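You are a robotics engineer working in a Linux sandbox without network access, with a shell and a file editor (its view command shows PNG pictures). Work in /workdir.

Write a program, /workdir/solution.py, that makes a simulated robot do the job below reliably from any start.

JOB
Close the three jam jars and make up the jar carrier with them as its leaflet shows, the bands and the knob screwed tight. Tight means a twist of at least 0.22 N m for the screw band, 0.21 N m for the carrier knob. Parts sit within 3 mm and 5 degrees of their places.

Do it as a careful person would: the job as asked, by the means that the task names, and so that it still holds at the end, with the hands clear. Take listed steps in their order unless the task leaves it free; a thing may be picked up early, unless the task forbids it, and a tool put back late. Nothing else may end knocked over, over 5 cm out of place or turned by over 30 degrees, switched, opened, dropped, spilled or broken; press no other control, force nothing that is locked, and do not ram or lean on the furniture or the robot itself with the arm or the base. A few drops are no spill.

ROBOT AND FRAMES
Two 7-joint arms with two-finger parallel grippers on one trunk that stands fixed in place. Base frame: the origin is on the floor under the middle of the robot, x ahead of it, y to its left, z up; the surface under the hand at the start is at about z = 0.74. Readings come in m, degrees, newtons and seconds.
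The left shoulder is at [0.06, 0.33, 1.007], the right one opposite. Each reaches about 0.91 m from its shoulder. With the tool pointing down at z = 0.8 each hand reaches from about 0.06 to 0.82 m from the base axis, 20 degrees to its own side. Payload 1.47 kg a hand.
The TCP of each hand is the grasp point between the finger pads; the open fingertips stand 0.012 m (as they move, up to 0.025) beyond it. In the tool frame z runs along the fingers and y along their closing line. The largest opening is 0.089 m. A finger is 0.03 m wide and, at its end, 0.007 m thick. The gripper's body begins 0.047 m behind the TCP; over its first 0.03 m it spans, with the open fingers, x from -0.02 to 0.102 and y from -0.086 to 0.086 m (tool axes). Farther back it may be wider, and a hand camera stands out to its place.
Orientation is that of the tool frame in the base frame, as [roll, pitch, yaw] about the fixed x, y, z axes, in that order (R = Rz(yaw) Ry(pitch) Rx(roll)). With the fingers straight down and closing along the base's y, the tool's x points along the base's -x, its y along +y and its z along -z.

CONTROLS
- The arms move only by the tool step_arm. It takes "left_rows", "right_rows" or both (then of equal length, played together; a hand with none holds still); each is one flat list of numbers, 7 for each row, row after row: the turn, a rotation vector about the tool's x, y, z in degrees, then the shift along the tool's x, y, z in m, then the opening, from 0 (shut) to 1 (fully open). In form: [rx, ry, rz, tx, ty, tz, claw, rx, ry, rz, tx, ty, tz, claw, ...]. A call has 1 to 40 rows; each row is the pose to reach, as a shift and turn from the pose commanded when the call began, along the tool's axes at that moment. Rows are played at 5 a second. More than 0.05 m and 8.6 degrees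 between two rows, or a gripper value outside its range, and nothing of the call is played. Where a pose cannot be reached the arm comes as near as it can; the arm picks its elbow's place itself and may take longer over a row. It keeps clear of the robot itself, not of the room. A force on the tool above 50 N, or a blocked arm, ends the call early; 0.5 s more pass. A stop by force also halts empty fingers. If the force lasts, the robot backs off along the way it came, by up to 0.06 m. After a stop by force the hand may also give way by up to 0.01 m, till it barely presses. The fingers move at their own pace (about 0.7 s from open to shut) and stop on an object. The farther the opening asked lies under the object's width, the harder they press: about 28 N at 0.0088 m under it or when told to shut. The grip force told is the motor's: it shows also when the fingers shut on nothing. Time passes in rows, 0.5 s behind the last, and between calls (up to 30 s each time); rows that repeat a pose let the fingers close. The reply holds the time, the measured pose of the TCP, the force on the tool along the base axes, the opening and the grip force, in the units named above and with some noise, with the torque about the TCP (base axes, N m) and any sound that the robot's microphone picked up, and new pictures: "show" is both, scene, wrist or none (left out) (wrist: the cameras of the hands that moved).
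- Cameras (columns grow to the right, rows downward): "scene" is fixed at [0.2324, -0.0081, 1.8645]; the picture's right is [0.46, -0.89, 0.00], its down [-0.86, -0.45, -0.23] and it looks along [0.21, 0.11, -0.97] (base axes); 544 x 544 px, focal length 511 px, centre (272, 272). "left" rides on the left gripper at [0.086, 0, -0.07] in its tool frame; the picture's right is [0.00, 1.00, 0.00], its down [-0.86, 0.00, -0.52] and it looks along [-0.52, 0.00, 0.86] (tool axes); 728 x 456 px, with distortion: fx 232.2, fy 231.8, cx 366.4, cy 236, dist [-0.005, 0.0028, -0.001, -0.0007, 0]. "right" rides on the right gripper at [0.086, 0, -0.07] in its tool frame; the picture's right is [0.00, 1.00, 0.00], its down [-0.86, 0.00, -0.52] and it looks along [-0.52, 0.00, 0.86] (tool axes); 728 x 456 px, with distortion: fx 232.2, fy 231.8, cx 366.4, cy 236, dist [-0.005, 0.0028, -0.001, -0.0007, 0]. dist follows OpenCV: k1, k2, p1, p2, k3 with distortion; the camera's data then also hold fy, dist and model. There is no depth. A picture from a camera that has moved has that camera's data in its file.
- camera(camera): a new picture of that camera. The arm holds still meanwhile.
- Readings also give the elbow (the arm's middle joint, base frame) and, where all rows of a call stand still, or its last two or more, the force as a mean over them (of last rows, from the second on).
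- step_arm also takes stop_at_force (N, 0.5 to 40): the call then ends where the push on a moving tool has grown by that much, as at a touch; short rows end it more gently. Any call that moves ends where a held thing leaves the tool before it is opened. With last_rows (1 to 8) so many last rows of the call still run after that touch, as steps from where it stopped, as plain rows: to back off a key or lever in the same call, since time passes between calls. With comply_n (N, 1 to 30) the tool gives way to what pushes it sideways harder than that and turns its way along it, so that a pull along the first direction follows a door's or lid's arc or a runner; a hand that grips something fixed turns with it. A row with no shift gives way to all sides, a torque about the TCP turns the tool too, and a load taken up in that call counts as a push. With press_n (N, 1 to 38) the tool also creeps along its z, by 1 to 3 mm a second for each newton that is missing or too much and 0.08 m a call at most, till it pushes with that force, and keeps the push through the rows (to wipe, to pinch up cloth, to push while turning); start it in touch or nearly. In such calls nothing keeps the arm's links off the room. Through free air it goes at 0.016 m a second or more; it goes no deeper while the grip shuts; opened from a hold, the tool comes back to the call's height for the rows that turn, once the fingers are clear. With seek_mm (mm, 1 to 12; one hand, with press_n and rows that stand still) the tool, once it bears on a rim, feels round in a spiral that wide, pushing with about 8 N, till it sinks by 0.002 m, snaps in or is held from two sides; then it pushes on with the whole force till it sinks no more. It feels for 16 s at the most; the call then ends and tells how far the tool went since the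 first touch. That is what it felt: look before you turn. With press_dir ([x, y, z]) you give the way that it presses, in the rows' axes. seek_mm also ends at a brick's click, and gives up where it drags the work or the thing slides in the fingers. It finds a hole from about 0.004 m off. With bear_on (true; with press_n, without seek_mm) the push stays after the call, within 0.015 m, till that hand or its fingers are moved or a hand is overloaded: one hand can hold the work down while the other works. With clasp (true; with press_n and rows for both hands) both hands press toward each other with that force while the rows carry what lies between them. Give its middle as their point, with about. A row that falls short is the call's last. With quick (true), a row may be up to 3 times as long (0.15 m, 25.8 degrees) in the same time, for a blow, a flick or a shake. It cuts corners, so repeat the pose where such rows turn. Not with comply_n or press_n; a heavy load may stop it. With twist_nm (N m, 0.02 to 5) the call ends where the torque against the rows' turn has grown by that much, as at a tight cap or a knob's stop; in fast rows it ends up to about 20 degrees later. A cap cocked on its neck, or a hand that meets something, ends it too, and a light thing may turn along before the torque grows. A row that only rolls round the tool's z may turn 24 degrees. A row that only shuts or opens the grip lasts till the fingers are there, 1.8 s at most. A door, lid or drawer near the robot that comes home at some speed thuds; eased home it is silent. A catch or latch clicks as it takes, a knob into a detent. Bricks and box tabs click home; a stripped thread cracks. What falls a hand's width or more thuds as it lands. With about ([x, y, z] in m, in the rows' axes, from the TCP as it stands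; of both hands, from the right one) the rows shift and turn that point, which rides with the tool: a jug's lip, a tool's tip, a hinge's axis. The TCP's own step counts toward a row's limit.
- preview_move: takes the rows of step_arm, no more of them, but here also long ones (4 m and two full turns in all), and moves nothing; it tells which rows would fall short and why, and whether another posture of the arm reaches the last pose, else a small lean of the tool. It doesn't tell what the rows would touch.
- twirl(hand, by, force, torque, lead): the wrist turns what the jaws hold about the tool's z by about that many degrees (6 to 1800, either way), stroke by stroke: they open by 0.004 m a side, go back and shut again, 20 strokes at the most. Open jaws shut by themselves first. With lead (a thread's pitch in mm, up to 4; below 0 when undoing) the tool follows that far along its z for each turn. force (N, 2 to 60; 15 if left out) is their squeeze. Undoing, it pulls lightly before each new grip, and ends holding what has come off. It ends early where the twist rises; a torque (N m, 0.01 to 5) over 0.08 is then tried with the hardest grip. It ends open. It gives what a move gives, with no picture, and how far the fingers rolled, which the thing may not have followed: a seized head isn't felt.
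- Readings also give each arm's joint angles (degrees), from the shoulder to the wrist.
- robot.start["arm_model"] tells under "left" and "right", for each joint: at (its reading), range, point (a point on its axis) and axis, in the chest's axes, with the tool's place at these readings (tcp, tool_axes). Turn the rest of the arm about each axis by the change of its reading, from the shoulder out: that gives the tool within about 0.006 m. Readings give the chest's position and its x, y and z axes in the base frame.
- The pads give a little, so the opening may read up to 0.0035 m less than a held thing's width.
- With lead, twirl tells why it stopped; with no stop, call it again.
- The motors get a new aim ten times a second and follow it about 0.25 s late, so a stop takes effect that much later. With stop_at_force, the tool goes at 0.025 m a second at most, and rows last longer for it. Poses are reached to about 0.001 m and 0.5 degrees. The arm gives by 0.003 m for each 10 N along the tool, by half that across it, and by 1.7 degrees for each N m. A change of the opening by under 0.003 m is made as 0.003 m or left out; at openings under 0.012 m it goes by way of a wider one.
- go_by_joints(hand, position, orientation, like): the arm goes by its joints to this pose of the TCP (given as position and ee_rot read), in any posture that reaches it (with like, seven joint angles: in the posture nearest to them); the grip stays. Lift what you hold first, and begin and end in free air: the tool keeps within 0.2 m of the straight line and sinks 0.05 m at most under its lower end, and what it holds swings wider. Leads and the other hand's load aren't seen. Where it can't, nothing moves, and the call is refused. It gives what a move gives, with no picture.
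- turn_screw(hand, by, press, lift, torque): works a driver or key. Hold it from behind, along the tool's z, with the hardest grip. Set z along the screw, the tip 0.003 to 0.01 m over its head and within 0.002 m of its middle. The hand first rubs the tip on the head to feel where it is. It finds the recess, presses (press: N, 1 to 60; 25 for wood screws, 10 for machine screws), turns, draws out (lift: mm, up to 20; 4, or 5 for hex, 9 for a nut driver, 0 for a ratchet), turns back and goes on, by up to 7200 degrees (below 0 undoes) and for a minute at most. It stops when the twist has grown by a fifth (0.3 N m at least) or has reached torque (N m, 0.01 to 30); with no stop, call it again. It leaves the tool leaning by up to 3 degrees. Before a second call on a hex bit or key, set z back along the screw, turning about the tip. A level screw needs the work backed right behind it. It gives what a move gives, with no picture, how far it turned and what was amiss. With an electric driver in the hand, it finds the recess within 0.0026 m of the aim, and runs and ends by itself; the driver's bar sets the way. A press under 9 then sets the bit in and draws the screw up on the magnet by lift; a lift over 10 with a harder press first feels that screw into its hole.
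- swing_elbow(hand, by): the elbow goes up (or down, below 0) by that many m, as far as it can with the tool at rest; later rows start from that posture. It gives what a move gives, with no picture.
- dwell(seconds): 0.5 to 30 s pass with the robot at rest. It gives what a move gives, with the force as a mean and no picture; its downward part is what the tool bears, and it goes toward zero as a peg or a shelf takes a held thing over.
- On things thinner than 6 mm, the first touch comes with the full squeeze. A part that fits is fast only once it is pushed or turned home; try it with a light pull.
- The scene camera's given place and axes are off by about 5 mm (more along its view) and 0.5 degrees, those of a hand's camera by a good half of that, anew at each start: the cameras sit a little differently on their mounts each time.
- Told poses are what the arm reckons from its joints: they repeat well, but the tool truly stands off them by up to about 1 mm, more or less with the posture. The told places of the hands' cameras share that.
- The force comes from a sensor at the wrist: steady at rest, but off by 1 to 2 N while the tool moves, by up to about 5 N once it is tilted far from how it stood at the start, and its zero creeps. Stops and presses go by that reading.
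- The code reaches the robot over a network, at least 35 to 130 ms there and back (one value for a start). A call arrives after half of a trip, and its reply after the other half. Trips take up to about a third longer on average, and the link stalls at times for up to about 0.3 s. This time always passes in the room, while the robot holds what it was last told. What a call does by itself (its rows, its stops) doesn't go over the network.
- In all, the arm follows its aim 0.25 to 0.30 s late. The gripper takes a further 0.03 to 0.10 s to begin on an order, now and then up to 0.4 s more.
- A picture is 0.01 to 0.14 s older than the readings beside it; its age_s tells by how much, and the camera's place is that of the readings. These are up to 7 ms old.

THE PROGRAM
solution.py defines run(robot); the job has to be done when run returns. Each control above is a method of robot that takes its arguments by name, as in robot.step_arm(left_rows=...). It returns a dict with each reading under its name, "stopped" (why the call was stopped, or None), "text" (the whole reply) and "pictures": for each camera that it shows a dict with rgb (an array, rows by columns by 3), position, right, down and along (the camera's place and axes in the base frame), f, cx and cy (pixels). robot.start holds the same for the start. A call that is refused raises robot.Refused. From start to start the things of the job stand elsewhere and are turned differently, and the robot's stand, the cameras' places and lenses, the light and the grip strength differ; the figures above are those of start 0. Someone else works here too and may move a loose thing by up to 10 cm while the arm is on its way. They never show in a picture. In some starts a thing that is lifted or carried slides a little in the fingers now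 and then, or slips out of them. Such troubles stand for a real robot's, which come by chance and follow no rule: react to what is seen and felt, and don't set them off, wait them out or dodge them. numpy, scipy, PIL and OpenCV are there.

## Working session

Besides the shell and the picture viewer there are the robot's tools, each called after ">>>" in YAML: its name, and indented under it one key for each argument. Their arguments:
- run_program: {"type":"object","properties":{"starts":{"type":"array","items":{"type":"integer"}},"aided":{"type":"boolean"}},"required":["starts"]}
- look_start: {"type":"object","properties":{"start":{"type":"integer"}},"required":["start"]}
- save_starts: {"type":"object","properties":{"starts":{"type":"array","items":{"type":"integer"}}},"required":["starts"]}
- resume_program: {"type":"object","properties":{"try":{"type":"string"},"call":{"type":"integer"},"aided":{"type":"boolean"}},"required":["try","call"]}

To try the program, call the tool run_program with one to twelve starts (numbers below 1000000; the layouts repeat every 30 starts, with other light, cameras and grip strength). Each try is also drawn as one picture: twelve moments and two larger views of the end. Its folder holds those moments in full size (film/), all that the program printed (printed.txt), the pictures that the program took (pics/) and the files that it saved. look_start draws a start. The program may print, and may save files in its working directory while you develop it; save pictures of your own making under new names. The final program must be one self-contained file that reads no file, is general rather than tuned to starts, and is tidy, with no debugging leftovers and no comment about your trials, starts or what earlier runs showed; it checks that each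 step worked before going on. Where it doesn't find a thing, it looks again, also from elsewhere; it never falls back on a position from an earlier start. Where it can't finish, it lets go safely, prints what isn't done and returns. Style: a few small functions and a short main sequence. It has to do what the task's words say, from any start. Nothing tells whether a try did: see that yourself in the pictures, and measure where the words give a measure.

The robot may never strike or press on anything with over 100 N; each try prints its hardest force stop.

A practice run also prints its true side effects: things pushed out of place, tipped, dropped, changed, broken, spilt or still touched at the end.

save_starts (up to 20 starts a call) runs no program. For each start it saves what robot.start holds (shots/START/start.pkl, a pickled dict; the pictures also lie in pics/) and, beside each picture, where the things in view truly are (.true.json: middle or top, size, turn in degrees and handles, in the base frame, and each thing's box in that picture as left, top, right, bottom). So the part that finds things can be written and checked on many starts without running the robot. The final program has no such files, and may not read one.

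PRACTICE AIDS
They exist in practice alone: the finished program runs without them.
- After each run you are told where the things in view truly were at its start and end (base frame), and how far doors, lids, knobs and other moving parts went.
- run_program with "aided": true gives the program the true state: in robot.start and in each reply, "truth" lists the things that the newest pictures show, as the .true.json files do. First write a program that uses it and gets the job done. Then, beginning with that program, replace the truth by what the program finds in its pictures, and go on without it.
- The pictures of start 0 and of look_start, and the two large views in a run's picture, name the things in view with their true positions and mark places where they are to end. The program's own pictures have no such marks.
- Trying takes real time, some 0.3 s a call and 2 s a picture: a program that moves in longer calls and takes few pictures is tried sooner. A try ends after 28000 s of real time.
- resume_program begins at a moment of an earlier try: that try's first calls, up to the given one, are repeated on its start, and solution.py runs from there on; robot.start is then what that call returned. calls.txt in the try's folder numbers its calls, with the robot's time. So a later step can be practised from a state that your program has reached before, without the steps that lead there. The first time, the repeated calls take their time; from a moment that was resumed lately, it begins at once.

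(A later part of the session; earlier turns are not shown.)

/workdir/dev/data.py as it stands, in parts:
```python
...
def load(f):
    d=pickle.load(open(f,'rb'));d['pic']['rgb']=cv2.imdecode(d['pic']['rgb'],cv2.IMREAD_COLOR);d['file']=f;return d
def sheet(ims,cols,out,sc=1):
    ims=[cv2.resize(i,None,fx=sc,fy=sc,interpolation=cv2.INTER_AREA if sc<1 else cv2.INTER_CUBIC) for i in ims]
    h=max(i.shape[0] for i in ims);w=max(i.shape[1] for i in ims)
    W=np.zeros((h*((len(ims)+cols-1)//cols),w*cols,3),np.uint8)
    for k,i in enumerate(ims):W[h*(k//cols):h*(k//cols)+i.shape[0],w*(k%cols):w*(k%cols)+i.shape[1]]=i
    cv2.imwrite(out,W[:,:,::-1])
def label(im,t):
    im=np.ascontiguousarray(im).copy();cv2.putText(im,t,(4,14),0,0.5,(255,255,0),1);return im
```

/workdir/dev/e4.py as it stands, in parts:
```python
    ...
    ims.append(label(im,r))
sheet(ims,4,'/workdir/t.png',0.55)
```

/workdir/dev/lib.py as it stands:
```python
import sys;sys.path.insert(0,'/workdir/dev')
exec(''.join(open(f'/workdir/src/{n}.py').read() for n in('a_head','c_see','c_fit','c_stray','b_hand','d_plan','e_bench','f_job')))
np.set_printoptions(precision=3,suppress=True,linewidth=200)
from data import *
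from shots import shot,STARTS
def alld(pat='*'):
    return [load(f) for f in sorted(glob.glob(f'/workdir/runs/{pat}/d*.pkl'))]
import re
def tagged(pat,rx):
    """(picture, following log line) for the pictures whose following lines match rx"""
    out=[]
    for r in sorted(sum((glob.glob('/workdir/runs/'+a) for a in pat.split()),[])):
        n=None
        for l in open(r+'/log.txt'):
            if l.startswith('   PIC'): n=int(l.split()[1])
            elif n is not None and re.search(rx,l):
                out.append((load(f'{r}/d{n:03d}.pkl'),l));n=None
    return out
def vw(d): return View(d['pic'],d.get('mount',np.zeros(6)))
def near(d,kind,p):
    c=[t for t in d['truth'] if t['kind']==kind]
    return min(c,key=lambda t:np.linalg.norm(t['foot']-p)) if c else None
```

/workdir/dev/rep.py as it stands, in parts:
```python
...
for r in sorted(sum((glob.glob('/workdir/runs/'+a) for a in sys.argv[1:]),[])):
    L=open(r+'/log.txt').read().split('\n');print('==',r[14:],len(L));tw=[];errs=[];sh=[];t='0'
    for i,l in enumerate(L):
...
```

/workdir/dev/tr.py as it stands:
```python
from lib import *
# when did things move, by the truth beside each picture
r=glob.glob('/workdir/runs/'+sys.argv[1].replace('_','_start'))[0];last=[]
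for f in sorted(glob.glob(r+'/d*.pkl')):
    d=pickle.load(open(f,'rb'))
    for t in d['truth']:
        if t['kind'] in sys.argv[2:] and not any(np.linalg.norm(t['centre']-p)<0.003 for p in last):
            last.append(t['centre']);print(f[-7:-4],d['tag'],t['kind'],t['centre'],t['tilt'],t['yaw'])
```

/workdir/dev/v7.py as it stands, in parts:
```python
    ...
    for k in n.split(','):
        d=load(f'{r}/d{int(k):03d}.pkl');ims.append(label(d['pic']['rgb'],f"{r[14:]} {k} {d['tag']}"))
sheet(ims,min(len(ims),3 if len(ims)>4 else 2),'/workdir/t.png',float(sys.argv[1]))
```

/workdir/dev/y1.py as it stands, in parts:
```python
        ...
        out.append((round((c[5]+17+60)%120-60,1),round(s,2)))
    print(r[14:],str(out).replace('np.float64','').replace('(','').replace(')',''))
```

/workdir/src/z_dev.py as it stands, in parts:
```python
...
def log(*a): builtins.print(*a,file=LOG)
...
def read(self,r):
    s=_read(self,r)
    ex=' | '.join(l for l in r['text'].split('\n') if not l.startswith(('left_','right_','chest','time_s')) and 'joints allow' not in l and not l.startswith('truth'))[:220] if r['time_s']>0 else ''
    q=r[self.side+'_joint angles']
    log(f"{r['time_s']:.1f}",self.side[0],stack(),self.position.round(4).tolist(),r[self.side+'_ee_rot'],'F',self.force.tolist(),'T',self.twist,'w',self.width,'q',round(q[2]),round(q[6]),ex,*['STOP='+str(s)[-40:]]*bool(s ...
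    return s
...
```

>>> run_program:
  starts: [96,101]
  aided: true

```text
start 96: the program ran to its end; ended at 1110 s after 476 calls; force stops 0; side effects: none; picture: runs/037_start96/film.png
truly, at the start (base frame, m): jar carrier middle [0.502, 0.133, 0.813], turned 88.0 degrees; glass-top jar middle [0.735, 0.117, 0.782], turned -122.0 degrees; sealing ring middle [0.465, -0.063, 0.756], turned -98.0 degrees; glass disc lid middle [0.637, -0.178, 0.746], turned -98.0 degrees; glass-top jar middle [0.551, 0.321, 0.782], turned 89.0 degrees; sealing ring middle [0.454, -0.144, 0.756], turned -98.0 degrees; glass disc lid middle [0.7, -0.104, 0.746], turned -102.0 degrees; glass-top jar middle [0.66, 0.315, 0.782], turned 138.0 degrees; sealing ring middle [0.443, -0.225, 0.756], turned -98.0 degrees; glass disc lid middle [0.575, -0.287, 0.746], turned 71.0 degrees; wooden sleeve middle [0.584, -0.005, 0.77], turned -138.0 degrees; screw band middle [0.674, 0.224, 0.753], turned 10.0 degrees; screw band middle [0.485, 0.42, 0.753], turned 148.0 degrees; screw band middle [0.813, 0.434, 0.753], turned 121.0 degrees; carrier knob middle [0.756, 0.017, 0.755], turned -77.0 degrees; ribbed drying board middle [0.454, -0.144, 0.747], turned -98.0 degrees
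truly, at the end (base frame, m): jar carrier middle [0.502, 0.133, 0.813], turned 88.0 degrees; glass-top jar middle [0.743, 0.116, 0.782], turned -124.0 degrees; sealing ring middle [0.465, -0.063, 0.756], turned -98.0 degrees; glass disc lid middle [0.637, -0.178, 0.746], turned -98.0 degrees; glass-top jar middle [0.501, -0.41, 0.782], turned -132.0 degrees; sealing ring middle [0.454, -0.144, 0.756], turned -98.0 degrees; glass disc lid middle [0.7, -0.104, 0.746], turned -102.0 degrees; glass-top jar middle [0.65, 0.108, 0.769], turned 88.0 degrees; sealing ring middle [0.443, -0.225, 0.756], turned -98.0 degrees; glass disc lid middle [0.575, -0.287, 0.746], turned 71.0 degrees; wooden sleeve middle [0.619, -0.431, 0.77], turned -86.0 degrees; screw band middle [0.674, 0.224, 0.753], turned 10.0 degrees; screw band middle [0.485, 0.42, 0.753], turned 148.0 degrees; screw band middle [0.813, 0.434, 0.753], turned 121.0 degrees; carrier knob middle [0.756, 0.017, 0.755], turned -77.0 degrees
setup {'closed jar': 0, 'jar': 3, 'ring': 3, 'lid': 3, 'band': 3, 'sleeve': 1, 'knob': 1}
DROP jar
took it
DROP sleeve
Looking again: the sleeve is no longer where it stood
Looking again: the sleeve is no longer where it stood
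Looking again: the sleeve is no longer where it stood
took it
DROP jar
took it
DROP jar
NOT RESCUED
The carrier is made up; the bands and the knob are tight.

start 101: the program ran to its end; ended at 1397 s after 610 calls; force stops 1, the hardest at 60 N; side effects: none; picture: runs/037_start101/film.png
truly, at the start (base frame, m): jar carrier middle [0.561, 0.12, 0.813], turned -92.0 degrees; glass-top jar middle [0.53, 0.502, 0.782], turned 41.0 degrees; sealing ring middle [0.495, -0.108, 0.756], turned -87.0 degrees; glass disc lid middle [0.365, -0.061, 0.746], turned -84.0 degrees; glass-top jar middle [0.417, 0.296, 0.782], turned 163.0 degrees; sealing ring middle [0.499, -0.19, 0.756], turned -87.0 degrees; glass disc lid middle [0.718, -0.076, 0.746], turned -168.0 degrees; glass-top jar middle [0.42, 0.399, 0.782], turned 173.0 degrees; sealing ring middle [0.503, -0.272, 0.756], turned -87.0 degrees; glass disc lid middle [0.601, -0.035, 0.746], turned -79.0 degrees; wooden sleeve middle [0.771, -0.175, 0.77], turned 97.0 degrees; screw band middle [0.66, 0.293, 0.753], turned -179.0 degrees; screw band middle [0.725, 0.146, 0.753], turned -125.0 degrees; screw band middle [0.575, 0.362, 0.753], turned -1.0 degrees; carrier knob middle [0.575, -0.21, 0.755], turned -6.0 degrees; ribbed drying board middle [0.499, -0.19, 0.747], turned -87.0 degrees
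truly, at the end (base frame, m): jar carrier middle [0.561, 0.119, 0.813], turned -92.0 degrees; glass-top jar middle [0.53, 0.502, 0.782], turned 41.0 degrees; sealing ring middle [0.495, -0.108, 0.756], turned -87.0 degrees; glass disc lid middle [0.365, -0.061, 0.746], turned -84.0 degrees; glass-top jar middle [0.595, 0.158, 0.792], turned 176.0 degrees; sealing ring middle [0.499, -0.19, 0.756], turned -87.0 degrees; glass disc lid middle [0.718, -0.076, 0.746], turned -168.0 degrees; sealing ring middle [0.503, -0.272, 0.756], turned -87.0 degrees; glass disc lid middle [0.601, -0.035, 0.746], turned -79.0 degrees; wooden sleeve middle [0.44, 0.418, 0.77], turned -65.0 degrees; screw band middle [0.66, 0.293, 0.753], turned -179.0 degrees; screw band middle [0.725, 0.146, 0.753], turned -125.0 degrees; screw band middle [0.575, 0.362, 0.753], turned -1.0 degrees; carrier knob middle [0.575, -0.21, 0.755], turned -6.0 degrees
setup {'closed jar': 0, 'jar': 3, 'ring': 3, 'lid': 3, 'band': 3, 'sleeve': 1, 'knob': 1}
DROP jar
took it
DROP sleeve
Looking again: the sleeve is no longer where it stood
Looking again: the sleeve is no longer where it stood
Looking again: the sleeve is no longer where it stood
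Looking again: the sleeve is no longer where it stood
took it
DROP jar
Looking again: the jar slipped out of the fingers
Looking again: the fingers missed the fallen jar
Looking again: the fingers missed the fallen jar
Looking again: the fingers missed the fallen jar
NOT RESCUED
The carrier is made up; the bands and the knob are tight.
```

```bash
cd /workdir && sed -i "s/'chest','time_s'))/'chest','time_s','stops so far'))/" src/z_dev.py; python dev/rep.py '037*' | grep "STRAY\|GRIP\|slipped" | sed 's/np.float64//' | cut -c1-170; grep -m1 -B3 "passed its limit" runs/037_start101/log.txt | cut -c1-150; grep -c "out of reach" runs/037*/log.txt; cd dev; python tr.py 037_101 jar | grep -v "^000" | tail -9; cat > v8.py <<'E'
from lib import *
# the close views before each stray fit
ims=[]
for a in sys.argv[1:]:
    r=glob.glob('/workdir/runs/'+a.split(':')[0].replace('_','_start'))[0];n=None;N=[]
    for l in open(r+'/log.txt'):
        if l.startswith('   PIC'): n=int(l.split()[1])
        if l.startswith('   STRAY'): N.append(n)
    for n in N[int(a.split(':')[1]):]:
        for k in (n-2,n): ims.append(label(load(f'{r}/d{k:03d}.pkl')['pic']['rgb'][20:300,200:530].copy(),f'{r[14:]} {k}'))
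sheet(ims,4,'/workdir/t.png',0.9)
E
python v8.py 037_96:-1 037_101:2
```

```text
   216.1  STRAY jar near [0.4 0.04 0.778] fit [0.3942 0.0421 0.7693] [-0.81 0.57 0.12] tilt 83 misfit 0.06 TRUE (([-1.8, 0.1, 0.3]), 90)
   216.1  GRIP left None
   216.1  GRIP right (([0.3881, 0.0465, 0.7683]), 150, -35, (48.01638691910682))
   650.8  STRAY sleeve near [0.41 0.03 0.75] fit [0.4034 0.0198 0.7521] [-0.51 -0.86 0. ] tilt 90 misfit 0.00 TRUE (([-0.6, -0.2, 1.1]), 90)
   650.8  GRIP left (([0.3984, 0.0112, 0.7694]), 240, -30, (59.929551946871584))
   650.8  GRIP right (([0.3999, 0.0105, 0.7694]), 250, -30, (59.92833404843674))
   897.3  STRAY jar near [0.59 0.17 0.778] fit [0.5788 0.1726 0.7701] [-0.85 0.53 0. ] tilt 90 misfit 0.16 TRUE (([ -6.2, 13.6, -27.9]), 38)
   897.3  GRIP left (([0.5653, 0.1823, 0.7811]), 140, -35, (54.94714948953239))
   897.3  GRIP right (([0.5667, 0.18 , 0.7791]), 150, -30, (59.94758870464017))
   918.4  PRINT Looking again: the jar slipped out of the fingers
   1023.7  STRAY jar near [0.59 0.17 0.806] fit [0.5971 0.1576 0.7903] [ 0.18 -0.87 0.46] tilt 63 misfit 0.06 TRUE (([-0.9, 1.6, -1.7]), 65)
   1023.7  GRIP left (([0.5987, 0.1498, 0.7917]), 280, 0, (62.922658385223684))
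   1023.7  GRIP right None
   1145.3  STRAY jar near [0.59 0.17 0.806] fit [0.5971 0.1581 0.7908] [ 0.19 -0.87 0.45] tilt 63 misfit 0.06 TRUE (([-0.9, 2.1, -1.2]), 65)
   1145.3  GRIP left (([0.5988, 0.1503, 0.7922]), 280, 0, (63.13848040592262))
   1145.3  GRIP right None
   1267.7  STRAY jar near [0.59 0.17 0.806] fit [0.5947 0.1593 0.7951] [ 0.04 -0.96 0.29] tilt 73 misfit 0.06 TRUE (([-0.3, 1.3, 3.1]), 80)
   1267.7  GRIP left (([0.5951, 0.1511, 0.7951]), 270, -10, (63.3237430191665))
   1267.7  GRIP right (([0.5951, 0.1511, 0.7951]), 270, -10, (63.3237430191665))
   1389.9  STRAY jar near [0.59 0.17 0.806] fit [0.5807 0.1699 0.7817] [-0.98 0.03 -0.18] tilt 100 misfit 0.08 TRUE (([-14.3, 11.9, -10.3]), 83)
   1389.9  GRIP left None
   1389.9  GRIP right None
   218.5  STRAY jar near [ 0.56 -0.11 0.778] fit [ 0.5543 -0.1084 0.7724] [-0.84 0.55 0.05] tilt 87 misfit 0.07 TRUE (([-1.7, 0.6, 3.4]), 90)
   218.5  GRIP right (([ 0.5444, -0.1022, 0.7775]), 150, -30, (57.18230227409566))
   218.5  GRIP left None
   609.5  STRAY sleeve near [ 0.57 -0.11 0.75] fit [ 0.5645 -0.112 0.752 ] [-0.91 -0.41 0.06] tilt 87 misfit 0.02 TRUE (([-0.5, -0. , 1. ]), 90)
   609.5  GRIP right None
   609.5  GRIP left (([ 0.5551, -0.1154, 0.7693]), 200, -30, (56.55699408926134))
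   861.4  STRAY jar near [0.56 0.13 0.778] fit [0.5495 0.1342 0.7978] [-0.62 0.07 0.78] tilt 39 misfit 0.11 TRUE (([0.5, 1.2, 0.8]), 38)
   861.4  GRIP left (([0.5444, 0.1348, 0.8022]), 0, 10, (-28.690616764063066))
   861.4  GRIP right (([0.5444, 0.1348, 0.8022]), 0, 10, (-28.690616764063066))
   1102.8  STRAY jar near [0.64 0.11 0.778] fit [0.6239 0.1134 0.7694] [-0.98 0.17 0.02] tilt 89 misfit 0.09 TRUE (([-26.1, 5.4, 0.4]), 90)
   1102.8  GRIP left None
   1102.8  GRIP right None
1281.5 l move<travel<stand_up [0.5951, 0.1513, 0.8457] [179.9, 9.8, -90.0] F [-0.1, -0.4, 2.7] T -0.01 w 0.0725 q 16 -56 
1282.7 l move<settle<stand_up [0.5952, 0.1501, 0.8449] [-179.8, 8.4, -90.3] F [-8.7, 3.8, 18.0] T -0.21 w 0.0725 q 16 -58 
1284.0 l move<settle<stand_up [0.5954, 0.1502, 0.8451] [-179.8, 8.7, -90.6] F [-17.2, 6.8, 33.8] T -0.55 w 0.0725 q 16 -58 
1285.0 l move<settle<stand_up [0.5969, 0.1492, 0.8449] [-179.8, 8.2, -91.1] F [0.1, 0.3, 0.2] T 0.0 w 0.0725 q 16 -58 stops so far: 1, the hardest at 
runs/037_start101/log.txt:2
runs/037_start96/log.txt:3
020 survey<stage jar [0.396 0.042 0.769] 90 55.0
038 survey<rescue jar [ 0.597 -0.385  0.782] 0 -56.0
048 take<stage jar [ 0.501 -0.44   0.782] 0 -56.0
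115 survey<stage jar [0.585 0.159 0.798] 38 156.0
133 survey<insist jar [0.598 0.156 0.792] 65 176.0
169 survey<insist jar [0.595 0.158 0.792] 80 172.0
```

View /workdir/t.png

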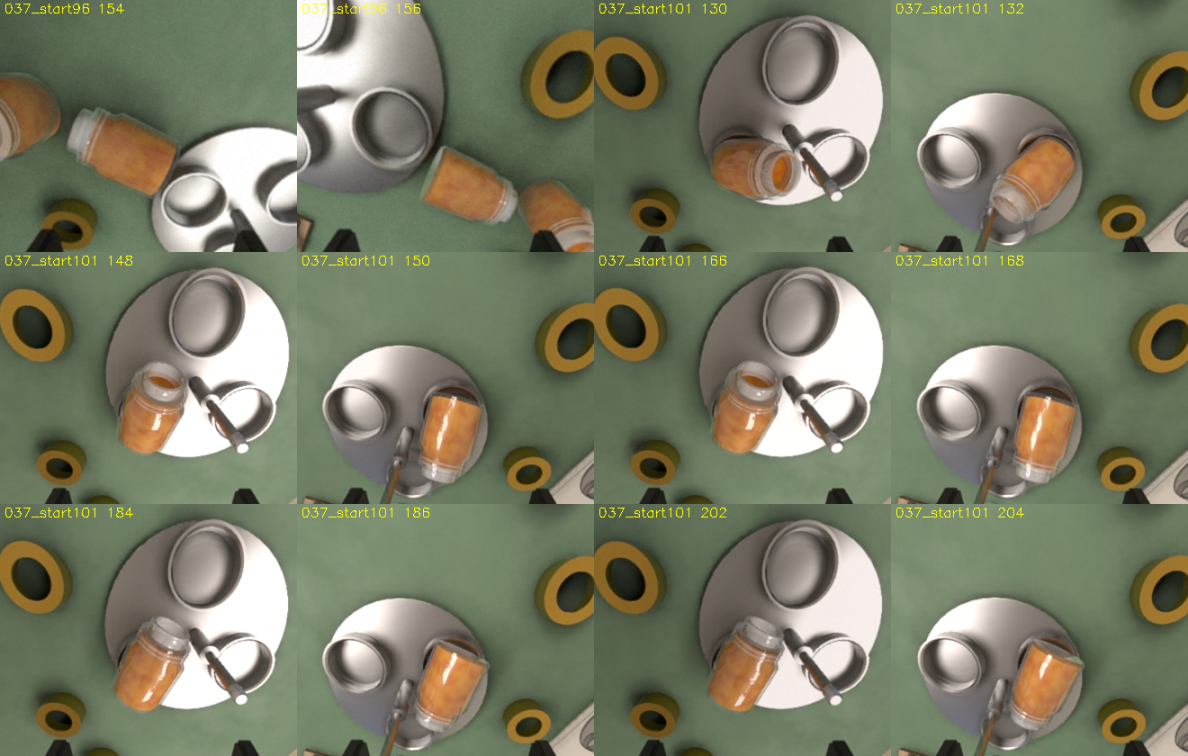

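```bash
cd /workdir && wc -l src/*.py && cat build.sh && cat src/a_head.py src/b_hand.py
```

```text
   89 src/a_head.py
  217 src/b_hand.py
  136 src/c_fit.py
  140 src/c_see.py
   59 src/c_stray.py
  120 src/d_plan.py
  184 src/e_bench.py
  395 src/f_job.py
   89 src/z_aided.py
   82 src/z_dev.py
 1511 total
#!/bin/bash
cd /workdir/src; cat a_head.py c_see.py c_fit.py c_stray.py b_hand.py d_plan.py e_bench.py f_job.py > ../solution.py
[ "$1" = dev ] && cat z_dev.py >> ../solution.py
cd ..; python -c "import ast;ast.parse(open('solution.py').read())"; wc -l solution.py
"""Closes three jam jars and makes up the jar carrier, in the order of its leaflet."""
from contextlib import suppress
from dataclasses import dataclass
from itertools import product

import cv2
import numpy as np
from scipy.optimize import differential_evolution, least_squares
from scipy.spatial import ConvexHull
from scipy.spatial.transform import Rotation

UP = np.array([0.0, 0.0, 1.0])
TABLE = 0.74
POST_TOP = TABLE + 0.147
POCKET_CIRCLE = 0.062
ARM_LENGTH = 0.642
FULL_OPENING = 0.0887
WALL_GRIP = 0.0191
BOARD_TOP = 0.014
RING_DROP = 0.01
THREAD = 0.0065
CLEARANCE = 0.015
SAG = 0.04
SIDEWAYS_JOINTS = [-10, 15, 0, 126, 85, 96, 38]


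@dataclass(frozen=True)
class Kind:
    count: int
    radius: float
    height: float
    grip: float      # height of the TCP over the foot
    opening: float   # of the fingers on their way down to it
    width: float     # as the shut fingers read it
    hover: float     # height of the foot over the table while the camera looks past it onto its seat
    entry: float     # the same where it first can meet its seat
    seat: float      # the same once it is put on


KINDS = {
    'closed jar': Kind(0, 0.029, 0.093, 0.097, 0.070, 0.0565, 0.041, 0.026, 0.008),
    'jar': Kind(3, 0.029, 0.084, 0.060, 0.072, 0.0577, 0.041, 0.026, 0.008),
    'ring': Kind(3, 0.0245, 0.004, 0.025, 0.022, 0.0108, 0.147, 0.092, 0.092),
    'lid': Kind(3, 0.0245, 0.012, 0.0245, 0.062, 0.0483, 0.147, 0.092, 0.086),
    'band': Kind(3, 0.0285, 0.027, 0.035, 0.070, 0.0565, 0.113, 0.098, 0.080),
    'sleeve': Kind(1, 0.011, 0.060, 0.060, 0.036, 0.0213, 0.162, 0.147, 0.075),
    'knob': Kind(1, 0.016, 0.030, 0.038, 0.046, 0.0312, 0.162, 0.147, 0.142),
}


@dataclass(eq=False)
class Thing:
    kind: str
    foot: np.ndarray
    yaw: float = 0.0


class Trouble(Exception):
    """A step did not work; the text tells why."""


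def heading(angle):
    return np.array([np.cos(np.radians(angle)), np.sin(np.radians(angle)), 0.0])


def azimuth(vector):
    return np.degrees(np.arctan2(vector[1], vector[0]))


def wrap(angle):
    return (angle + 180) % 360 - 180


def turned(vector):
    return Rotation.from_rotvec(vector, degrees=True).as_matrix()


def rotvec(matrix):
    return Rotation.from_matrix(matrix).as_rotvec(degrees=True)


def level(point, z):
    return np.array([point[0], point[1], z])


def apart(a, b):
    return np.hypot(a[0] - b[0], a[1] - b[1])


def tool_frame(turn, tilt=0.0):
    """Fingers down, the camera on the side `turn`, the fingers swung that way by `tilt`."""
    return turned(UP * turn) @ turned([0, -tilt, 0]) @ np.diag([1.0, -1.0, -1.0])


def level_frame(way):
    """Fingers level and pointing this way, the camera under them."""
    return tool_frame(way + 180, -89.5)


@dataclass
class Hold:
    """How a thing lies in the fingers."""
    part: Thing
    lie: np.ndarray    # its top along the tool's x, y and z, and the tilt of the tool that keeps it upright
    bias: np.ndarray   # what the picture adds to that
    sag: float = 0.0   # how much lower than that it may hang

    def frame(self):
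        return tool_frame(0, self.lie[3]).T

    def foot(self):
        return self.lie[:3] - (KINDS[self.part.kind].height + self.sag) * self.frame()[:, 2]


class Hand:
    def __init__(self, robot, side):
        self.robot, self.side = robot, side
        self.sign = 1 if side == 'left' else -1
        self.shoulder = np.array([0.06, 0.33 * self.sign, 1.007])
        self.mount = np.zeros(6)
        self.opening = FULL_OPENING
        self.parked = False
        self.hold = None
        self.read(robot.start)
        self.aim, self.aim_frame = self.position, self.frame

    def read(self, reply):
        self.position = np.array(reply[self.side + '_position'])
        self.frame = Rotation.from_euler('xyz', reply[self.side + '_ee_rot'], degrees=True).as_matrix()
        self.force = np.array(reply[self.side + '_contact_force'])
        self.twist = reply[self.side + '_wrist_torque'][2]
        self.width = reply[self.side + '_width']
        self.joints = reply[self.side + '_joint angles']
        return reply.get('stopped')

    def check_hold(self, stopped):
        if self.hold and (self.width < 0.0015 or 'left the tool' in str(stopped)):
            kind = self.hold.part.kind
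            self.let_go(kind)
            raise Trouble(f'the {kind} slipped out of the fingers')

    def look(self):
        return View(self.robot.camera(camera=self.side)['pictures'][self.side], self.mount)

    def see_hold(self, view, span):
        """The lie of the held thing as the view shows it, and the share of its edges that bear this out."""
        hold, (x, y, z) = self.hold, self.frame.T
        frame, top = self.frame @ hold.frame(), self.position + self.frame @ hold.lie[:3]
        edges = outline(view, hold.part.kind, top - KINDS[hold.part.kind].height * frame[:, 2], frame)
        freedoms = [[*x * span, 0, 0, 0], [*y * 0.0015, 0, 0, 0], [*z * span, 0, 0, 0], [0, 0, 0, *y * span * 1500]]
        change, share = fit_edges(view, edges, top, freedoms, frame[:, 2])
        return hold.lie + [*change[:3] @ self.frame, -change[3:] @ y] - hold.bias, share

    def review_hold(self, view):
        """Takes note if the held thing has slid in the fingers."""
        hold = self.hold
        lie, share = max((self.see_hold(view, span) for span in (0.002, 0.012)), key=lambda seen: seen[1])
        if share < 0.45 or abs(self.width - KINDS[hold.part.kind].width) > 0.003:
            hold.sag = SAG
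            raise Trouble(f'the {hold.part.kind} lies askew in the fingers')
        if np.any(abs(lie - hold.lie) > [0.0012, 0.0012, 0.0015, 2]):
            hold.lie = lie

    def play(self, rows, **options):
        """Plays rows of (turn, shift, opening) and tells why they were stopped, if they were."""
        flat = [float(v) for turn, shift, opening in rows for v in (*turn, *shift, min(opening / FULL_OPENING, 1))]
        stopped = self.read(self.robot.step_arm(**{self.side + '_rows': flat}, **options))
        turn, shift, self.opening = rows[-1]
        self.aim, self.aim_frame = self.aim + self.aim_frame @ shift, self.aim_frame @ turned(turn)
        if stopped or np.linalg.norm(self.aim - self.position) > 0.004 or abs(self.aim_frame - self.frame).max() > 0.04:
            self.aim, self.aim_frame = self.position, self.frame
        self.parked = False
        self.check_hold(stopped)
        return stopped

    def grip(self, opening):
        self.play([(np.zeros(3), np.zeros(3), opening)] * 3)

    def let_go(self, kind):
        self.hold = None
        self.grip(0.017 if kind == 'ring' else KINDS[kind].width + 0.01)

    def wrist_angle(self, position, turn):
        return wrap(turn - azimuth(position - self.shoulder))

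    def stretch(self, position, frame):
        """How far the end of the forearm is from the shoulder with the tool at this pose."""
        wrist = position - 0.247 * frame[:, 2] - self.shoulder
        outward = wrist - (wrist @ frame[:, 2]) * frame[:, 2]
        return np.linalg.norm(wrist - 0.076 * outward / np.linalg.norm(outward))

    def reaches(self, position, frame):
        return 0.2 < self.stretch(position, frame) < ARM_LENGTH

    def leaning(self, position, frame):
        """The frame, leant outward just as far as it takes to reach the position."""
        axis = heading(azimuth(position - self.shoulder) - 90)
        frames = (turned(axis * lean) @ frame for lean in range(45))
        return next((f for f in frames if self.stretch(position, f) < ARM_LENGTH), frame)

    def posture(self, position, frame):
        """A pose as numbers that can be blended: position, lean, and turn on the wrist's own scale."""
        normal = np.cross(-UP, frame[:, 2])
        lean = normal / np.sinc(np.arccos(np.clip(-frame[2, 2], -1, 1)) / np.pi) * 180 / np.pi
        turn = azimuth(turned(-lean) @ frame[:, 0])
        return np.r_[position, lean, azimuth(position - self.shoulder) + self.wrist_angle(position, turn)]

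    def follow(self, poses, step=0.04, **options):
        """Passes through poses with the fingers roughly down, never through the wrist's end stop."""
        goals = [self.posture(position, self.leaning(position, frame)) for position, frame in poses]
        for _ in range(6):
            path, back = [self.posture(self.aim, self.aim_frame)], self.aim_frame.T
            for goal in goals:
                way = goal - path[-1]
                count = int(max(np.linalg.norm(way[:3]) / step, (np.linalg.norm(way[3:6]) + abs(way[6])) / 8)) + 1
                path += list(np.linspace(path[-1], goal, count + 1)[1:])
            path, goals = path[1:39] + 2 * path[-1:] * (len(path) < 40), path[39:]
            stopped = self.play([(rotvec(back @ turned(at[3:6]) @ tool_frame(at[6])), back @ (at[:3] - self.aim),
                                  self.opening) for at in path], **options)
            self.aim = self.aim + 0.3 * (self.position - self.aim)
            self.aim_frame = turned(0.3 * rotvec(self.frame @ self.aim_frame.T)) @ self.aim_frame
            if stopped or not goals:
                return stopped

    def move(self, position, frame=None, **options):
        return self.follow([(position, self.aim_frame if frame is None else frame)], **options)

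    def settle(self, position, frame):
        """Moves, and works off what the arm misses the pose by."""
        for _ in range(3):
            self.move(position, frame)
            if apart(self.position, position) < 0.0007:
                return

    def slide(self, shift, **options):
        """Shifts the tool from where it is told to be, whichever way it points."""
        count = int(np.linalg.norm(shift) / 0.04) + 1
        shares = np.minimum(np.arange(1, count + 3) / count, 1)
        return self.play([(np.zeros(3), self.aim_frame.T @ shift * s, self.opening) for s in shares], **options)

    def travel(self, position, frame, height):
        """Goes up to a free height, across, and down to the position."""
        if self.position[2] < height - 0.005:
            self.move(level(self.position, height))
        self.move(level(position, max(height, position[2])), frame)
        if position[2] < height - 0.005:
            return self.move(position, frame, stop_at_force=10)

    def swing_to(self, position, frame, joints):
        """Goes by the joints; the search for a way is repeated if it finds none."""
        angles = Rotation.from_matrix(frame).as_euler('xyz', degrees=True)
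        for _ in range(5):
            with suppress(self.robot.Refused):
                self.read(self.robot.go_by_joints(hand=self.side, position=[float(v) for v in position],
                                                  orientation=[float(v) for v in angles], like=joints))
                self.aim, self.aim_frame, self.parked = np.array(position), frame, False
                return
        raise Trouble(f'the {self.side} arm finds no way')

    def park(self):
        if not self.parked:
            if self.position[2] < TABLE + 0.25:
                self.move(level(self.position, TABLE + 0.26))
            self.swing_to([0.28, 0.58 * self.sign, TABLE + 0.31], tool_frame(0), [-49, -20, 0, 125, 0, 75, -49])
            self.parked = True

    def stroke(self, angle, step, press, **options):
        """Shuts the fingers, bears down a little and turns clockwise by the angle."""
        down = UP * press
        rolls = np.linspace(0, angle, int(np.ceil(angle / step)) + 1)
        self.grip(0)
        if self.width < 0.02:
            self.grip(0.06)
            raise Trouble('there is nothing to turn between the fingers')
        return self.play([(UP * roll, down, 0) for roll in (*rolls, angle, angle)], **options)

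    def wring(self):
        """Turns on in small steps till the twist is ample, and tells the highest twist felt."""
        highest = 0
        for _ in range(15):
            self.play([(UP * 2, np.zeros(3), 0)])
            highest = max(highest, self.twist)
            if highest > 0.4:
                break
        return highest

    def run_on(self, position, turn, length):
        for _ in range(int(np.ceil(800 / length))):
            self.move(position, tool_frame(turn))
            self.stroke(length, 24, 0.004)
            self.let_go('band')

    def tighten(self, kind, position, turn, length, strokes, step):
        for _ in range(strokes):
            self.move(position, tool_frame(turn))
            twist = self.wring() if self.stroke(length, step, 0.0015, twist_nm=0.15) else 0
            self.let_go(kind)
            if twist > 0.25:
                return
        raise Trouble(f'the {kind} does not get tight')

    def seek(self):
        """Feels round for the way down past a rim; tells how far the tool went."""
        before, down = self.position, [float(v) for v in self.aim_frame.T @ -UP]
        self.play([(np.zeros(3), np.zeros(3), 0)] * 10, press_n=8, seek_mm=4, press_dir=down)
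        return self.position - before
```

```bash
cd /workdir && cat src/f_job.py
```

```text
@dataclass
class Plan:
    cost: float
    hand: Hand
    part: Thing
    tilt: float
    turn: float


class Job(Bench):
    """The steps of the work."""

    def plan(self, kind, goal, below, upright):
        """The best hand, part and way to hold it for bringing a part to the goal, if there is one."""
        plans, parts = [], [t for t in self.loose if t.kind == kind]
        for hand, tilt in product(self.hands, [0] if upright else [0, 10, 20, 30, 40]):
            _, put_cost = best_turn(hand, kind, goal, tilt, self.things(below + parts))
            for part in parts if put_cost < np.inf else []:
                turn, take_cost = self.take_turn(hand, part, tilt)
                cost = put_cost + take_cost + tilt / 20 + apart(part.foot, hand.shoulder) + apart(goal, hand.shoulder)
                plans.append(Plan(cost, hand, part, tilt, turn))
        return min((p for p in plans if p.cost < np.inf), key=lambda p: p.cost, default=None)

    def take_turn(self, hand, part, tilt):
        boards = [t for t in self.fixtures if t.kind == 'board']
        if part.kind == 'ring' and part.foot[2] > TABLE + BOARD_TOP / 2:
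            turns = boards[0].yaw + np.array([-90, 90])
            return best_turn(hand, 'ring', part.foot, tilt, self.things([part, *boards]), turns)
        return best_turn(hand, part.kind, part.foot, tilt, self.things([part]))

    def take(self, plan):
        hand, part, kind = plan.hand, plan.part, KINDS[plan.part.kind]
        frame, offset = tool_frame(plan.turn, plan.tilt), hold_offset(part.kind, plan.tilt)
        self.other(hand).park()
        if abs(hand.joints[2]) > 45:
            hand.park()
        hand.opening = kind.opening
        hand.travel(level(part.foot - frame @ offset, part.foot[2] + kind.height + 0.10), frame, TABLE + 0.21)
        self.misses.append(part)
        foot = spot(hand.look(), part.kind, part.foot, 0.02)
        if foot is None:
            raise Trouble(f'the {part.kind} is no longer where it stood')
        part.foot, position = foot, foot - frame @ offset
        hand.settle(level(position, foot[2] + kind.height + 0.04), frame)
        if locate(hand.look(), part.kind, foot, 0.003) is None:
            raise Trouble(f'the {part.kind} is no longer where it stood')
        touch = part.kind == 'ring'
        hand.move(position - 0.002 * touch * UP, frame, stop_at_force=3 if touch else 6)
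        if hand.position[2] > position[2] + 0.003:
            raise Trouble(f'the fingers met something over the {part.kind}')
        self.grasp(hand, part, plan.tilt)
        self.loose.remove(part)
        self.misses.clear()

    def grasp(self, hand, part, tilt):
        """Shuts the fingers on a standing part, and makes sure by their gap and by sight that they have it."""
        kind = KINDS[part.kind]
        hand.grip(0)
        if abs(hand.width - kind.width) < 0.003:
            x, _, z = hand.frame.T @ (part.foot + kind.height * UP - hand.position)
            lie = np.array([x, hold_offset(part.kind, tilt)[1], z, tilt])
            hand.hold = Hold(part, lie, np.zeros(4))
            seen, share = hand.see_hold(hand.look(), 0.002)
            hand.hold.bias = (seen - lie) * np.all(abs(seen - lie) < [0.0025, 0.002, 0.0035, 4])
            if share > 0.3 and np.all(abs(seen - lie) < [0.004, 0.004, 0.004 + THREAD * (part.kind == 'closed jar'), 8]):
                return
        hand.hold = None
        hand.grip(kind.opening)
        raise Trouble(f'the fingers missed the {part.kind}')

    def carry(self, hand, goal, turn, halt=False):
        """Carries the held thing upright till its foot is at the goal, never higher than it has to be.

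        With halt it stops short of the carrier."""
        hold, kind = hand.hold, KINDS[hand.hold.part.kind]
        feet = self.route(hand, hand.position + hand.frame @ hold.foot(), goal) + CLEARANCE * UP
        ends = (hand.position, azimuth(hand.frame[:, 1]) + 90), (goal, turn)
        turns = np.linspace(*(azimuth(p - hand.shoulder) + hand.wrist_angle(p, t) for p, t in ends), len(feet))
        frames = np.array([tool_frame(t, hold.lie[3]) for t in turns])
        positions = feet - frames @ hold.foot()
        body = np.r_[gripper_points(hand.width)[::2], hold.foot() + disc(0, kind.radius) @ hold.frame().T]
        rises = headroom(positions[:, None] + body @ frames.swapaxes(1, 2), self.things())
        positions[:, 2] += np.max(rises * (np.linalg.norm(feet[:, None] - feet, axis=2) < 0.04), axis=1)
        poses = [(level(hand.position, positions[0, 2]), frames[0]), *zip(positions, frames)]
        end = goal - frames[-1] @ hold.foot()
        if halt:
            outside = np.flatnonzero(np.linalg.norm(feet - self.carrier.foot, axis=1) > 0.14)
            hand.follow(poses[:max(outside, default=-1) + 2], step=0.02)
        elif end[2] > positions[-1, 2] - 0.005:
            hand.follow([*poses, (end, frames[-1])], step=0.02)
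        else:
            hand.follow(poses, step=0.02)
            hand.move(end, frames[-1], stop_at_force=6)

    def turn_at(self, hand, goal, below):
        """The turn of the hand for putting the held thing at the goal."""
        kind = hand.hold.part.kind
        turn, cost = best_turn(hand, kind, goal, hand.hold.lie[3], self.things(below))
        if cost == np.inf:
            raise Trouble(f'this hand cannot bring the {kind} to its place')
        return turn

    def bring(self, hand, place):
        """Carries the held thing over its seat, looking at how it lies before it enters the carrier; tells the turn."""
        kind = hand.hold.part.kind
        seat = self.seat(kind, place)
        turn, hover = self.turn_at(hand, seat, self.stacks[place]), level(seat, TABLE + KINDS[kind].hover)
        self.carry(hand, hover, turn, halt=True)
        hand.review_hold(hand.look())
        self.carry(hand, hover, turn)
        return turn

    def lower(self, hand, goal, turn, entry):
        """Lowers the held thing upright till it bears on something; tells how far over the goal that is."""
        frame = tool_frame(turn, hand.hold.lie[3])
        position = goal - frame @ hand.hold.foot()
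        hand.move(level(position, hand.position[2]), frame)
        hand.settle(position + (entry + 0.006) * UP, frame)
        hand.move(position - 0.005 * UP, frame, stop_at_force=2 if hand.hold.part.kind == 'ring' else 4)
        return hand.position[2] - position[2]

    def put_on(self, hand, place):
        """Puts the held thing on its seat, feeling for the way in where it meets a rim."""
        kind = hand.hold.part.kind
        for _ in range(3):
            turn = self.bring(hand, place)
            view = hand.look()
            hand.review_hold(view)
            if self.see_carrier(hand, view) > 0.006:
                continue
            goal = self.see_seat(view, kind, place)
            short = self.lower(hand, goal, turn, KINDS[kind].entry - KINDS[kind].seat)
            slack = 0.006 if kind == 'ring' else 0.0033
            if short > slack and kind != 'ring':
                shift = hand.seek()
                short, goal = short + shift[2], level(goal + shift, goal[2])
            if short < slack:
                return self.leave(hand, goal)
        raise Trouble(f'the {kind} does not go onto its seat')

    def set_down(self, hand, at):
        """Puts the held thing on the table, feeling for it."""
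        self.carry(hand, at + CLEARANCE * UP, self.turn_at(hand, at, []))
        hand.move(hand.position - (2 * CLEARANCE + hand.hold.sag) * UP, stop_at_force=3)
        self.loose.append(self.leave(hand, at))

    def leave(self, hand, foot):
        """Lets go of the held thing, whose foot is at this place, and draws the hand up off it."""
        part, on_edge = hand.hold.part, hand.width < 0.007
        part.foot = foot
        hand.let_go(part.kind)
        if on_edge:
            hand.slide(0.03 * hand.frame[:, 1])
        hand.move(level(hand.position, foot[2] + KINDS[part.kind].height + 0.075))
        return part

    def check_seated(self, hand, part):
        foot = seated(hand.look(), part.kind, part.foot - RING_DROP * (part.kind == 'ring') * UP)
        if foot is None:
            raise Trouble(f'the {part.kind} does not sit in its place')
        part.foot = foot

    def choose(self, kind, place):
        """A plan for bringing a part to its place; the part first goes by way of the table if it has to change hands."""
        for _ in range(3):
            plan = self.plan(kind, self.seat(kind, place), self.stacks[place], kind not in ('jar', 'lid', 'sleeve'))
            if plan:
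                return plan
            at = self.free_spots(self.hands)[0][0]
            plan = self.plan(kind, at, [], kind == 'ring')
            if plan:
                self.take(plan)
                self.set_down(plan.hand, at)
        raise Trouble(f'no {kind} is within reach')

    def look_at_seat(self, kind, place):
        """The part of this kind that already sits in the place, if there is one."""
        foot = self.seat(kind, place) - RING_DROP * (kind == 'ring') * UP
        if self.stacks[place][:1] and place < 3:
            foot = level(self.stacks[place][0].foot, foot[2])
        hand = self.nearest(foot)[0]
        self.other(hand).park()
        hand.opening = FULL_OPENING
        position = level(foot, max(foot[2] + KINDS[kind].height + 0.075, TABLE + 0.19))
        hand.travel(position, tool_frame(azimuth(foot - hand.shoulder)), TABLE + 0.21)
        view = hand.look()
        foot = seated(view, kind, foot)
        return None if foot is None else Thing(kind, foot)

    def search(self, kind):
        """The middle and the axis of a part that has fallen, if one shows anywhere."""
        places = grid(np.arange(0.26, 0.85, 0.01), np.arange(-0.55, 0.65, 0.01), np.arange(0.01, 0.1, 0.028) + TABLE)
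        for near in stray_places(self.views, kind, self.things(), places):
            views = self.look_round(self.nearest(near)[0], near, [near[2] - TABLE + 0.1] * 4)
            middle, axis, misfit = fit_stray(views, kind, self.things(), near)
            if misfit < 0.45 and apart(middle, near) < 0.035:
                return middle, axis

    def rescue(self, kind):
        """Stands the parts of this kind that have fallen on the table again."""
        for _ in range(3):
            lie = self.missing(kind) and self.search(kind)
            grips = [(h, stray_grip(h, kind, *lie, self.things())) for h in self.nearest(lie[0])] if lie else []
            hand, grip = next((pair for pair in grips if pair[1]), (None, None))
            if grip is None:
                return
            self.stand_up(hand, kind, lie[0] + KINDS[kind].height / 2 * lie[1], *grip)
            self.survey()

    def stand_up(self, hand, kind, top, position, turn, tilt, upright):
        """Takes a fallen part, carries it to a free spot as it lay, and rights it there."""
        self.other(hand).park()
        hand.opening = KINDS[kind].opening
        hand.travel(position + 0.05 * UP, tool_frame(turn, tilt), TABLE + 0.21)
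        hand.settle(position + 0.04 * UP, tool_frame(turn, tilt))
        hand.move(position - 0.001 * UP, stop_at_force=3)
        hand.grip(0)
        if hand.width < 0.002 or hand.width < KINDS[kind].width - 0.012:
            hand.grip(KINDS[kind].opening)
            raise Trouble(f'the fingers missed the fallen {kind}')
        hand.hold = Hold(Thing(kind, top), np.r_[(top - position) @ hand.frame, tilt], np.zeros(4), SAG)
        spots = [s for s in self.free_spots([hand], 0.03)[0] if apart(s, hand.shoulder) > 0.53][:20]
        at = min(spots, key=lambda s: best_turn(hand, kind, s, upright, self.things())[1] + apart(s, spots[0]))
        self.carry(hand, at + CLEARANCE * UP, best_turn(hand, kind, at, upright, self.things())[0])
        hand.read(self.robot.swing_elbow(hand=hand.side, by=0.3))
        hand.hold.lie[3] = upright
        self.set_down(hand, at)
        hand.park()

    def fit(self, kind, place):
        """Brings a part of this kind to its place; a closed jar has its band tightened on the way."""
        part = self.look_at_seat(kind, place) if self.under_way == (kind, place) else None
        if part is None:
            self.rescue(kind)
            self.draw_carrier_near()
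            plan = self.choose(kind, place)
            self.take(plan)
            if kind == 'closed jar':
                self.tighten_band(plan.hand, self.other(plan.hand))
            else:
                self.under_way = kind, place
            part = self.put_on(plan.hand, place)
            self.check_seated(plan.hand, part)
        self.stacks[place].append(part)
        self.wanted[kind] -= 1

    def insist(self, step, *arguments):
        """Does a step; after trouble it empties the hands, looks at everything anew and tries again."""
        for _ in range(6):
            try:
                return step(*arguments)
            except (Trouble, self.robot.Refused) as trouble:
                print('Looking again:', trouble)
                self.empty_hands()
                self.survey()
        return step(*arguments)

    def empty_hands(self):
        for hand in self.hands:
            if hand.hold:
                with suppress(Trouble):
                    self.set_down(hand, self.free_spots([hand])[0][0])

    def draw_carrier_near(self):
        """Draws the carrier by its post till an upright hand reaches all its places."""
        def far(shift, margin):
            places = [*(level(p, TABLE + 0.14) for p in pockets(self.carrier)), level(self.carrier.foot, TABLE + 0.205)]
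            return not all(any(h.reaches(p + shift + margin * heading(azimuth(p - h.shoulder)), tool_frame(0))
                               for h in self.hands) for p in places)

        if not far(0, 0):
            return
        others = [*self.fixtures, *self.loose]
        shifts = [length * heading(way) for length in np.arange(0.01, 0.17, 0.01) for way in range(90, 271, 10)]
        shifts = [s for s in shifts if not far(s, 0.012)
                  and room(self.carrier.foot + np.linspace(0.2, 1, 5)[:, None] * s, others).min() > 0.105]
        if not shifts:
            return
        hand = self.nearest(self.carrier.foot)[0]
        self.other(hand).park()
        position = level(self.carrier.foot, POST_TOP - 0.012)
        frame = hand.leaning(position + 0.06 * UP, tool_frame(azimuth(position - hand.shoulder)))
        hand.opening = 0.04
        hand.travel(position + 0.06 * UP, frame, TABLE + 0.21)
        self.find_carrier(hand.look())
        if apart(self.carrier.foot, position) < 0.01:
            hand.move(level(self.carrier.foot, position[2]), frame, stop_at_force=6)
            hand.grip(0)
            hand.slide(shifts[0], stop_at_force=30)
            hand.grip(0.04)
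            self.shift_carrier(level(hand.position, TABLE), self.carrier.yaw)
            hand.move(hand.position + 0.06 * UP)
            self.find_carrier(hand.look())

    def reach_thread(self, place, height, most):
        """Brings the hand with the longest stroke over the topmost part at a place; tells it and its stroke."""
        part, others = self.stacks[place][-1], self.things(self.stacks[place])
        foot = level(part.foot, TABLE + height - KINDS[part.kind].grip)
        strokes = {hand: longest_stroke(hand, part.kind, foot, others, most) for hand in self.hands}
        hand = max(self.hands, key=lambda h: strokes[h][1] * (1 if h.parked else 2))
        turn, length = strokes[hand]
        if length < 30:
            raise Trouble(f'there is no room to turn the {part.kind}')
        self.other(hand).park()
        hand.opening = KINDS[part.kind].width + 0.01
        hand.travel(level(foot, TABLE + height + 0.07), tool_frame(turn), TABLE + 0.18)
        self.check_seated(hand, part)
        return hand, level(part.foot, TABLE + height), turn, length

    def run_band_down(self, place):
        """Screws the band down as far as it goes with the jar standing free."""
        hand, position, turn, length = self.reach_thread(place, 0.111, 120)
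        hand.run_on(position, turn, length)
        self.loose.append(Thing('closed jar', level(position, TABLE + KINDS['jar'].seat)))
        self.stacks[place] = []
        self.wanted['closed jar'] += 1

    def see_height(self, hand, part, travel):
        """Where a part is that has run down its thread by up to this much."""
        view, foot = hand.look(), part.foot - travel / 2 * UP
        change, _ = fit_edges(view, outline(view, part.kind, foot), foot, [*sideways(0.004), [0, 0, travel / 2, 0, 0, 0]])
        return foot + change[:3]

    def tighten_band(self, hand, holder):
        """Holds the closed jar out over bare table, where the holder has it by its side while the band is tightened."""
        station, frame = self.station(hand, holder)
        way, hold = frame[:, 2], hand.hold
        aside = level(station - 0.2 * way, TABLE + 0.31)
        self.carry(hand, level(station, TABLE + CLEARANCE), 0)
        holder.grip(FULL_OPENING)
        holder.swing_to(aside, frame, SIDEWAYS_JOINTS)
        try:
            hand.review_hold(hand.look())
            upright = tool_frame(0, hold.lie[3])
            hand.settle(station + 0.063 * UP - upright @ hold.lie[:3], upright)
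            top = hand.position + hand.frame @ hold.lie[:3]
            holder.slide(top - 0.063 * UP - 0.1 * way - holder.position)
            holder.slide(top - 0.063 * UP - holder.position, stop_at_force=8)
            holder.grip(0)
            if abs(holder.width - KINDS['jar'].width) > 0.003:
                raise Trouble('the second hand missed the jar')
            self.turn_band(hand, top)
        finally:
            holder.grip(FULL_OPENING)
            holder.slide(station - 0.1 * way - holder.position if apart(holder.position, station) < 0.1 else 0 * way)
            holder.slide(aside - holder.position)
            holder.park()

    def turn_band(self, hand, top):
        """Tightens the band while the other hand has the jar, and takes the jar back in any case."""
        hold = hand.hold
        hand.let_go('band')
        try:
            hand.tighten('band', top, 0, 90, 8, 3)
        finally:
            hand.move(top, tool_frame(0))
            hand.hold = Hold(hold.part, np.array([0, 0, 0.0025, 0]), hold.bias)
            hand.grip(0)
        hand.review_hold(hand.look())

    def screw_knob(self):
        hand, position, turn, length = self.reach_thread(3, 0.176, 270)
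        hand.tighten('knob', position, turn, length, 16, 8)
        hand.move(position + 0.05 * UP)
        knob = self.stacks[3][-1]
        if self.see_height(hand, knob, THREAD)[2] > knob.foot[2] - THREAD / 2:
            raise Trouble('the knob binds before it is down')

    def make_up(self):
        self.survey()
        self.calibrate()
        for kind in ('jar', 'ring', 'lid', 'band'):
            supply = np.mean([t.foot for t in self.loose if t.kind == kind] or [self.carrier.foot], axis=0)
            for place in sorted(range(3), key=lambda k: -apart(self.seat(kind, k), supply)):
                self.insist(self.fit, kind, place)
                if kind == 'band':
                    self.insist(self.run_band_down, place)
                    self.insist(self.fit, 'closed jar', place)
        self.insist(self.fit, 'sleeve', 3)
        self.insist(self.fit, 'knob', 3)
        self.insist(self.screw_knob)


def run(robot):
    job = Job(robot)
    try:
        job.make_up()
        print('The carrier is made up; the bands and the knob are tight.')
    except (Trouble, robot.Refused) as trouble:
        print('Not finished:', trouble)
        job.empty_hands()
    for hand in job.hands:
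        hand.park()
```

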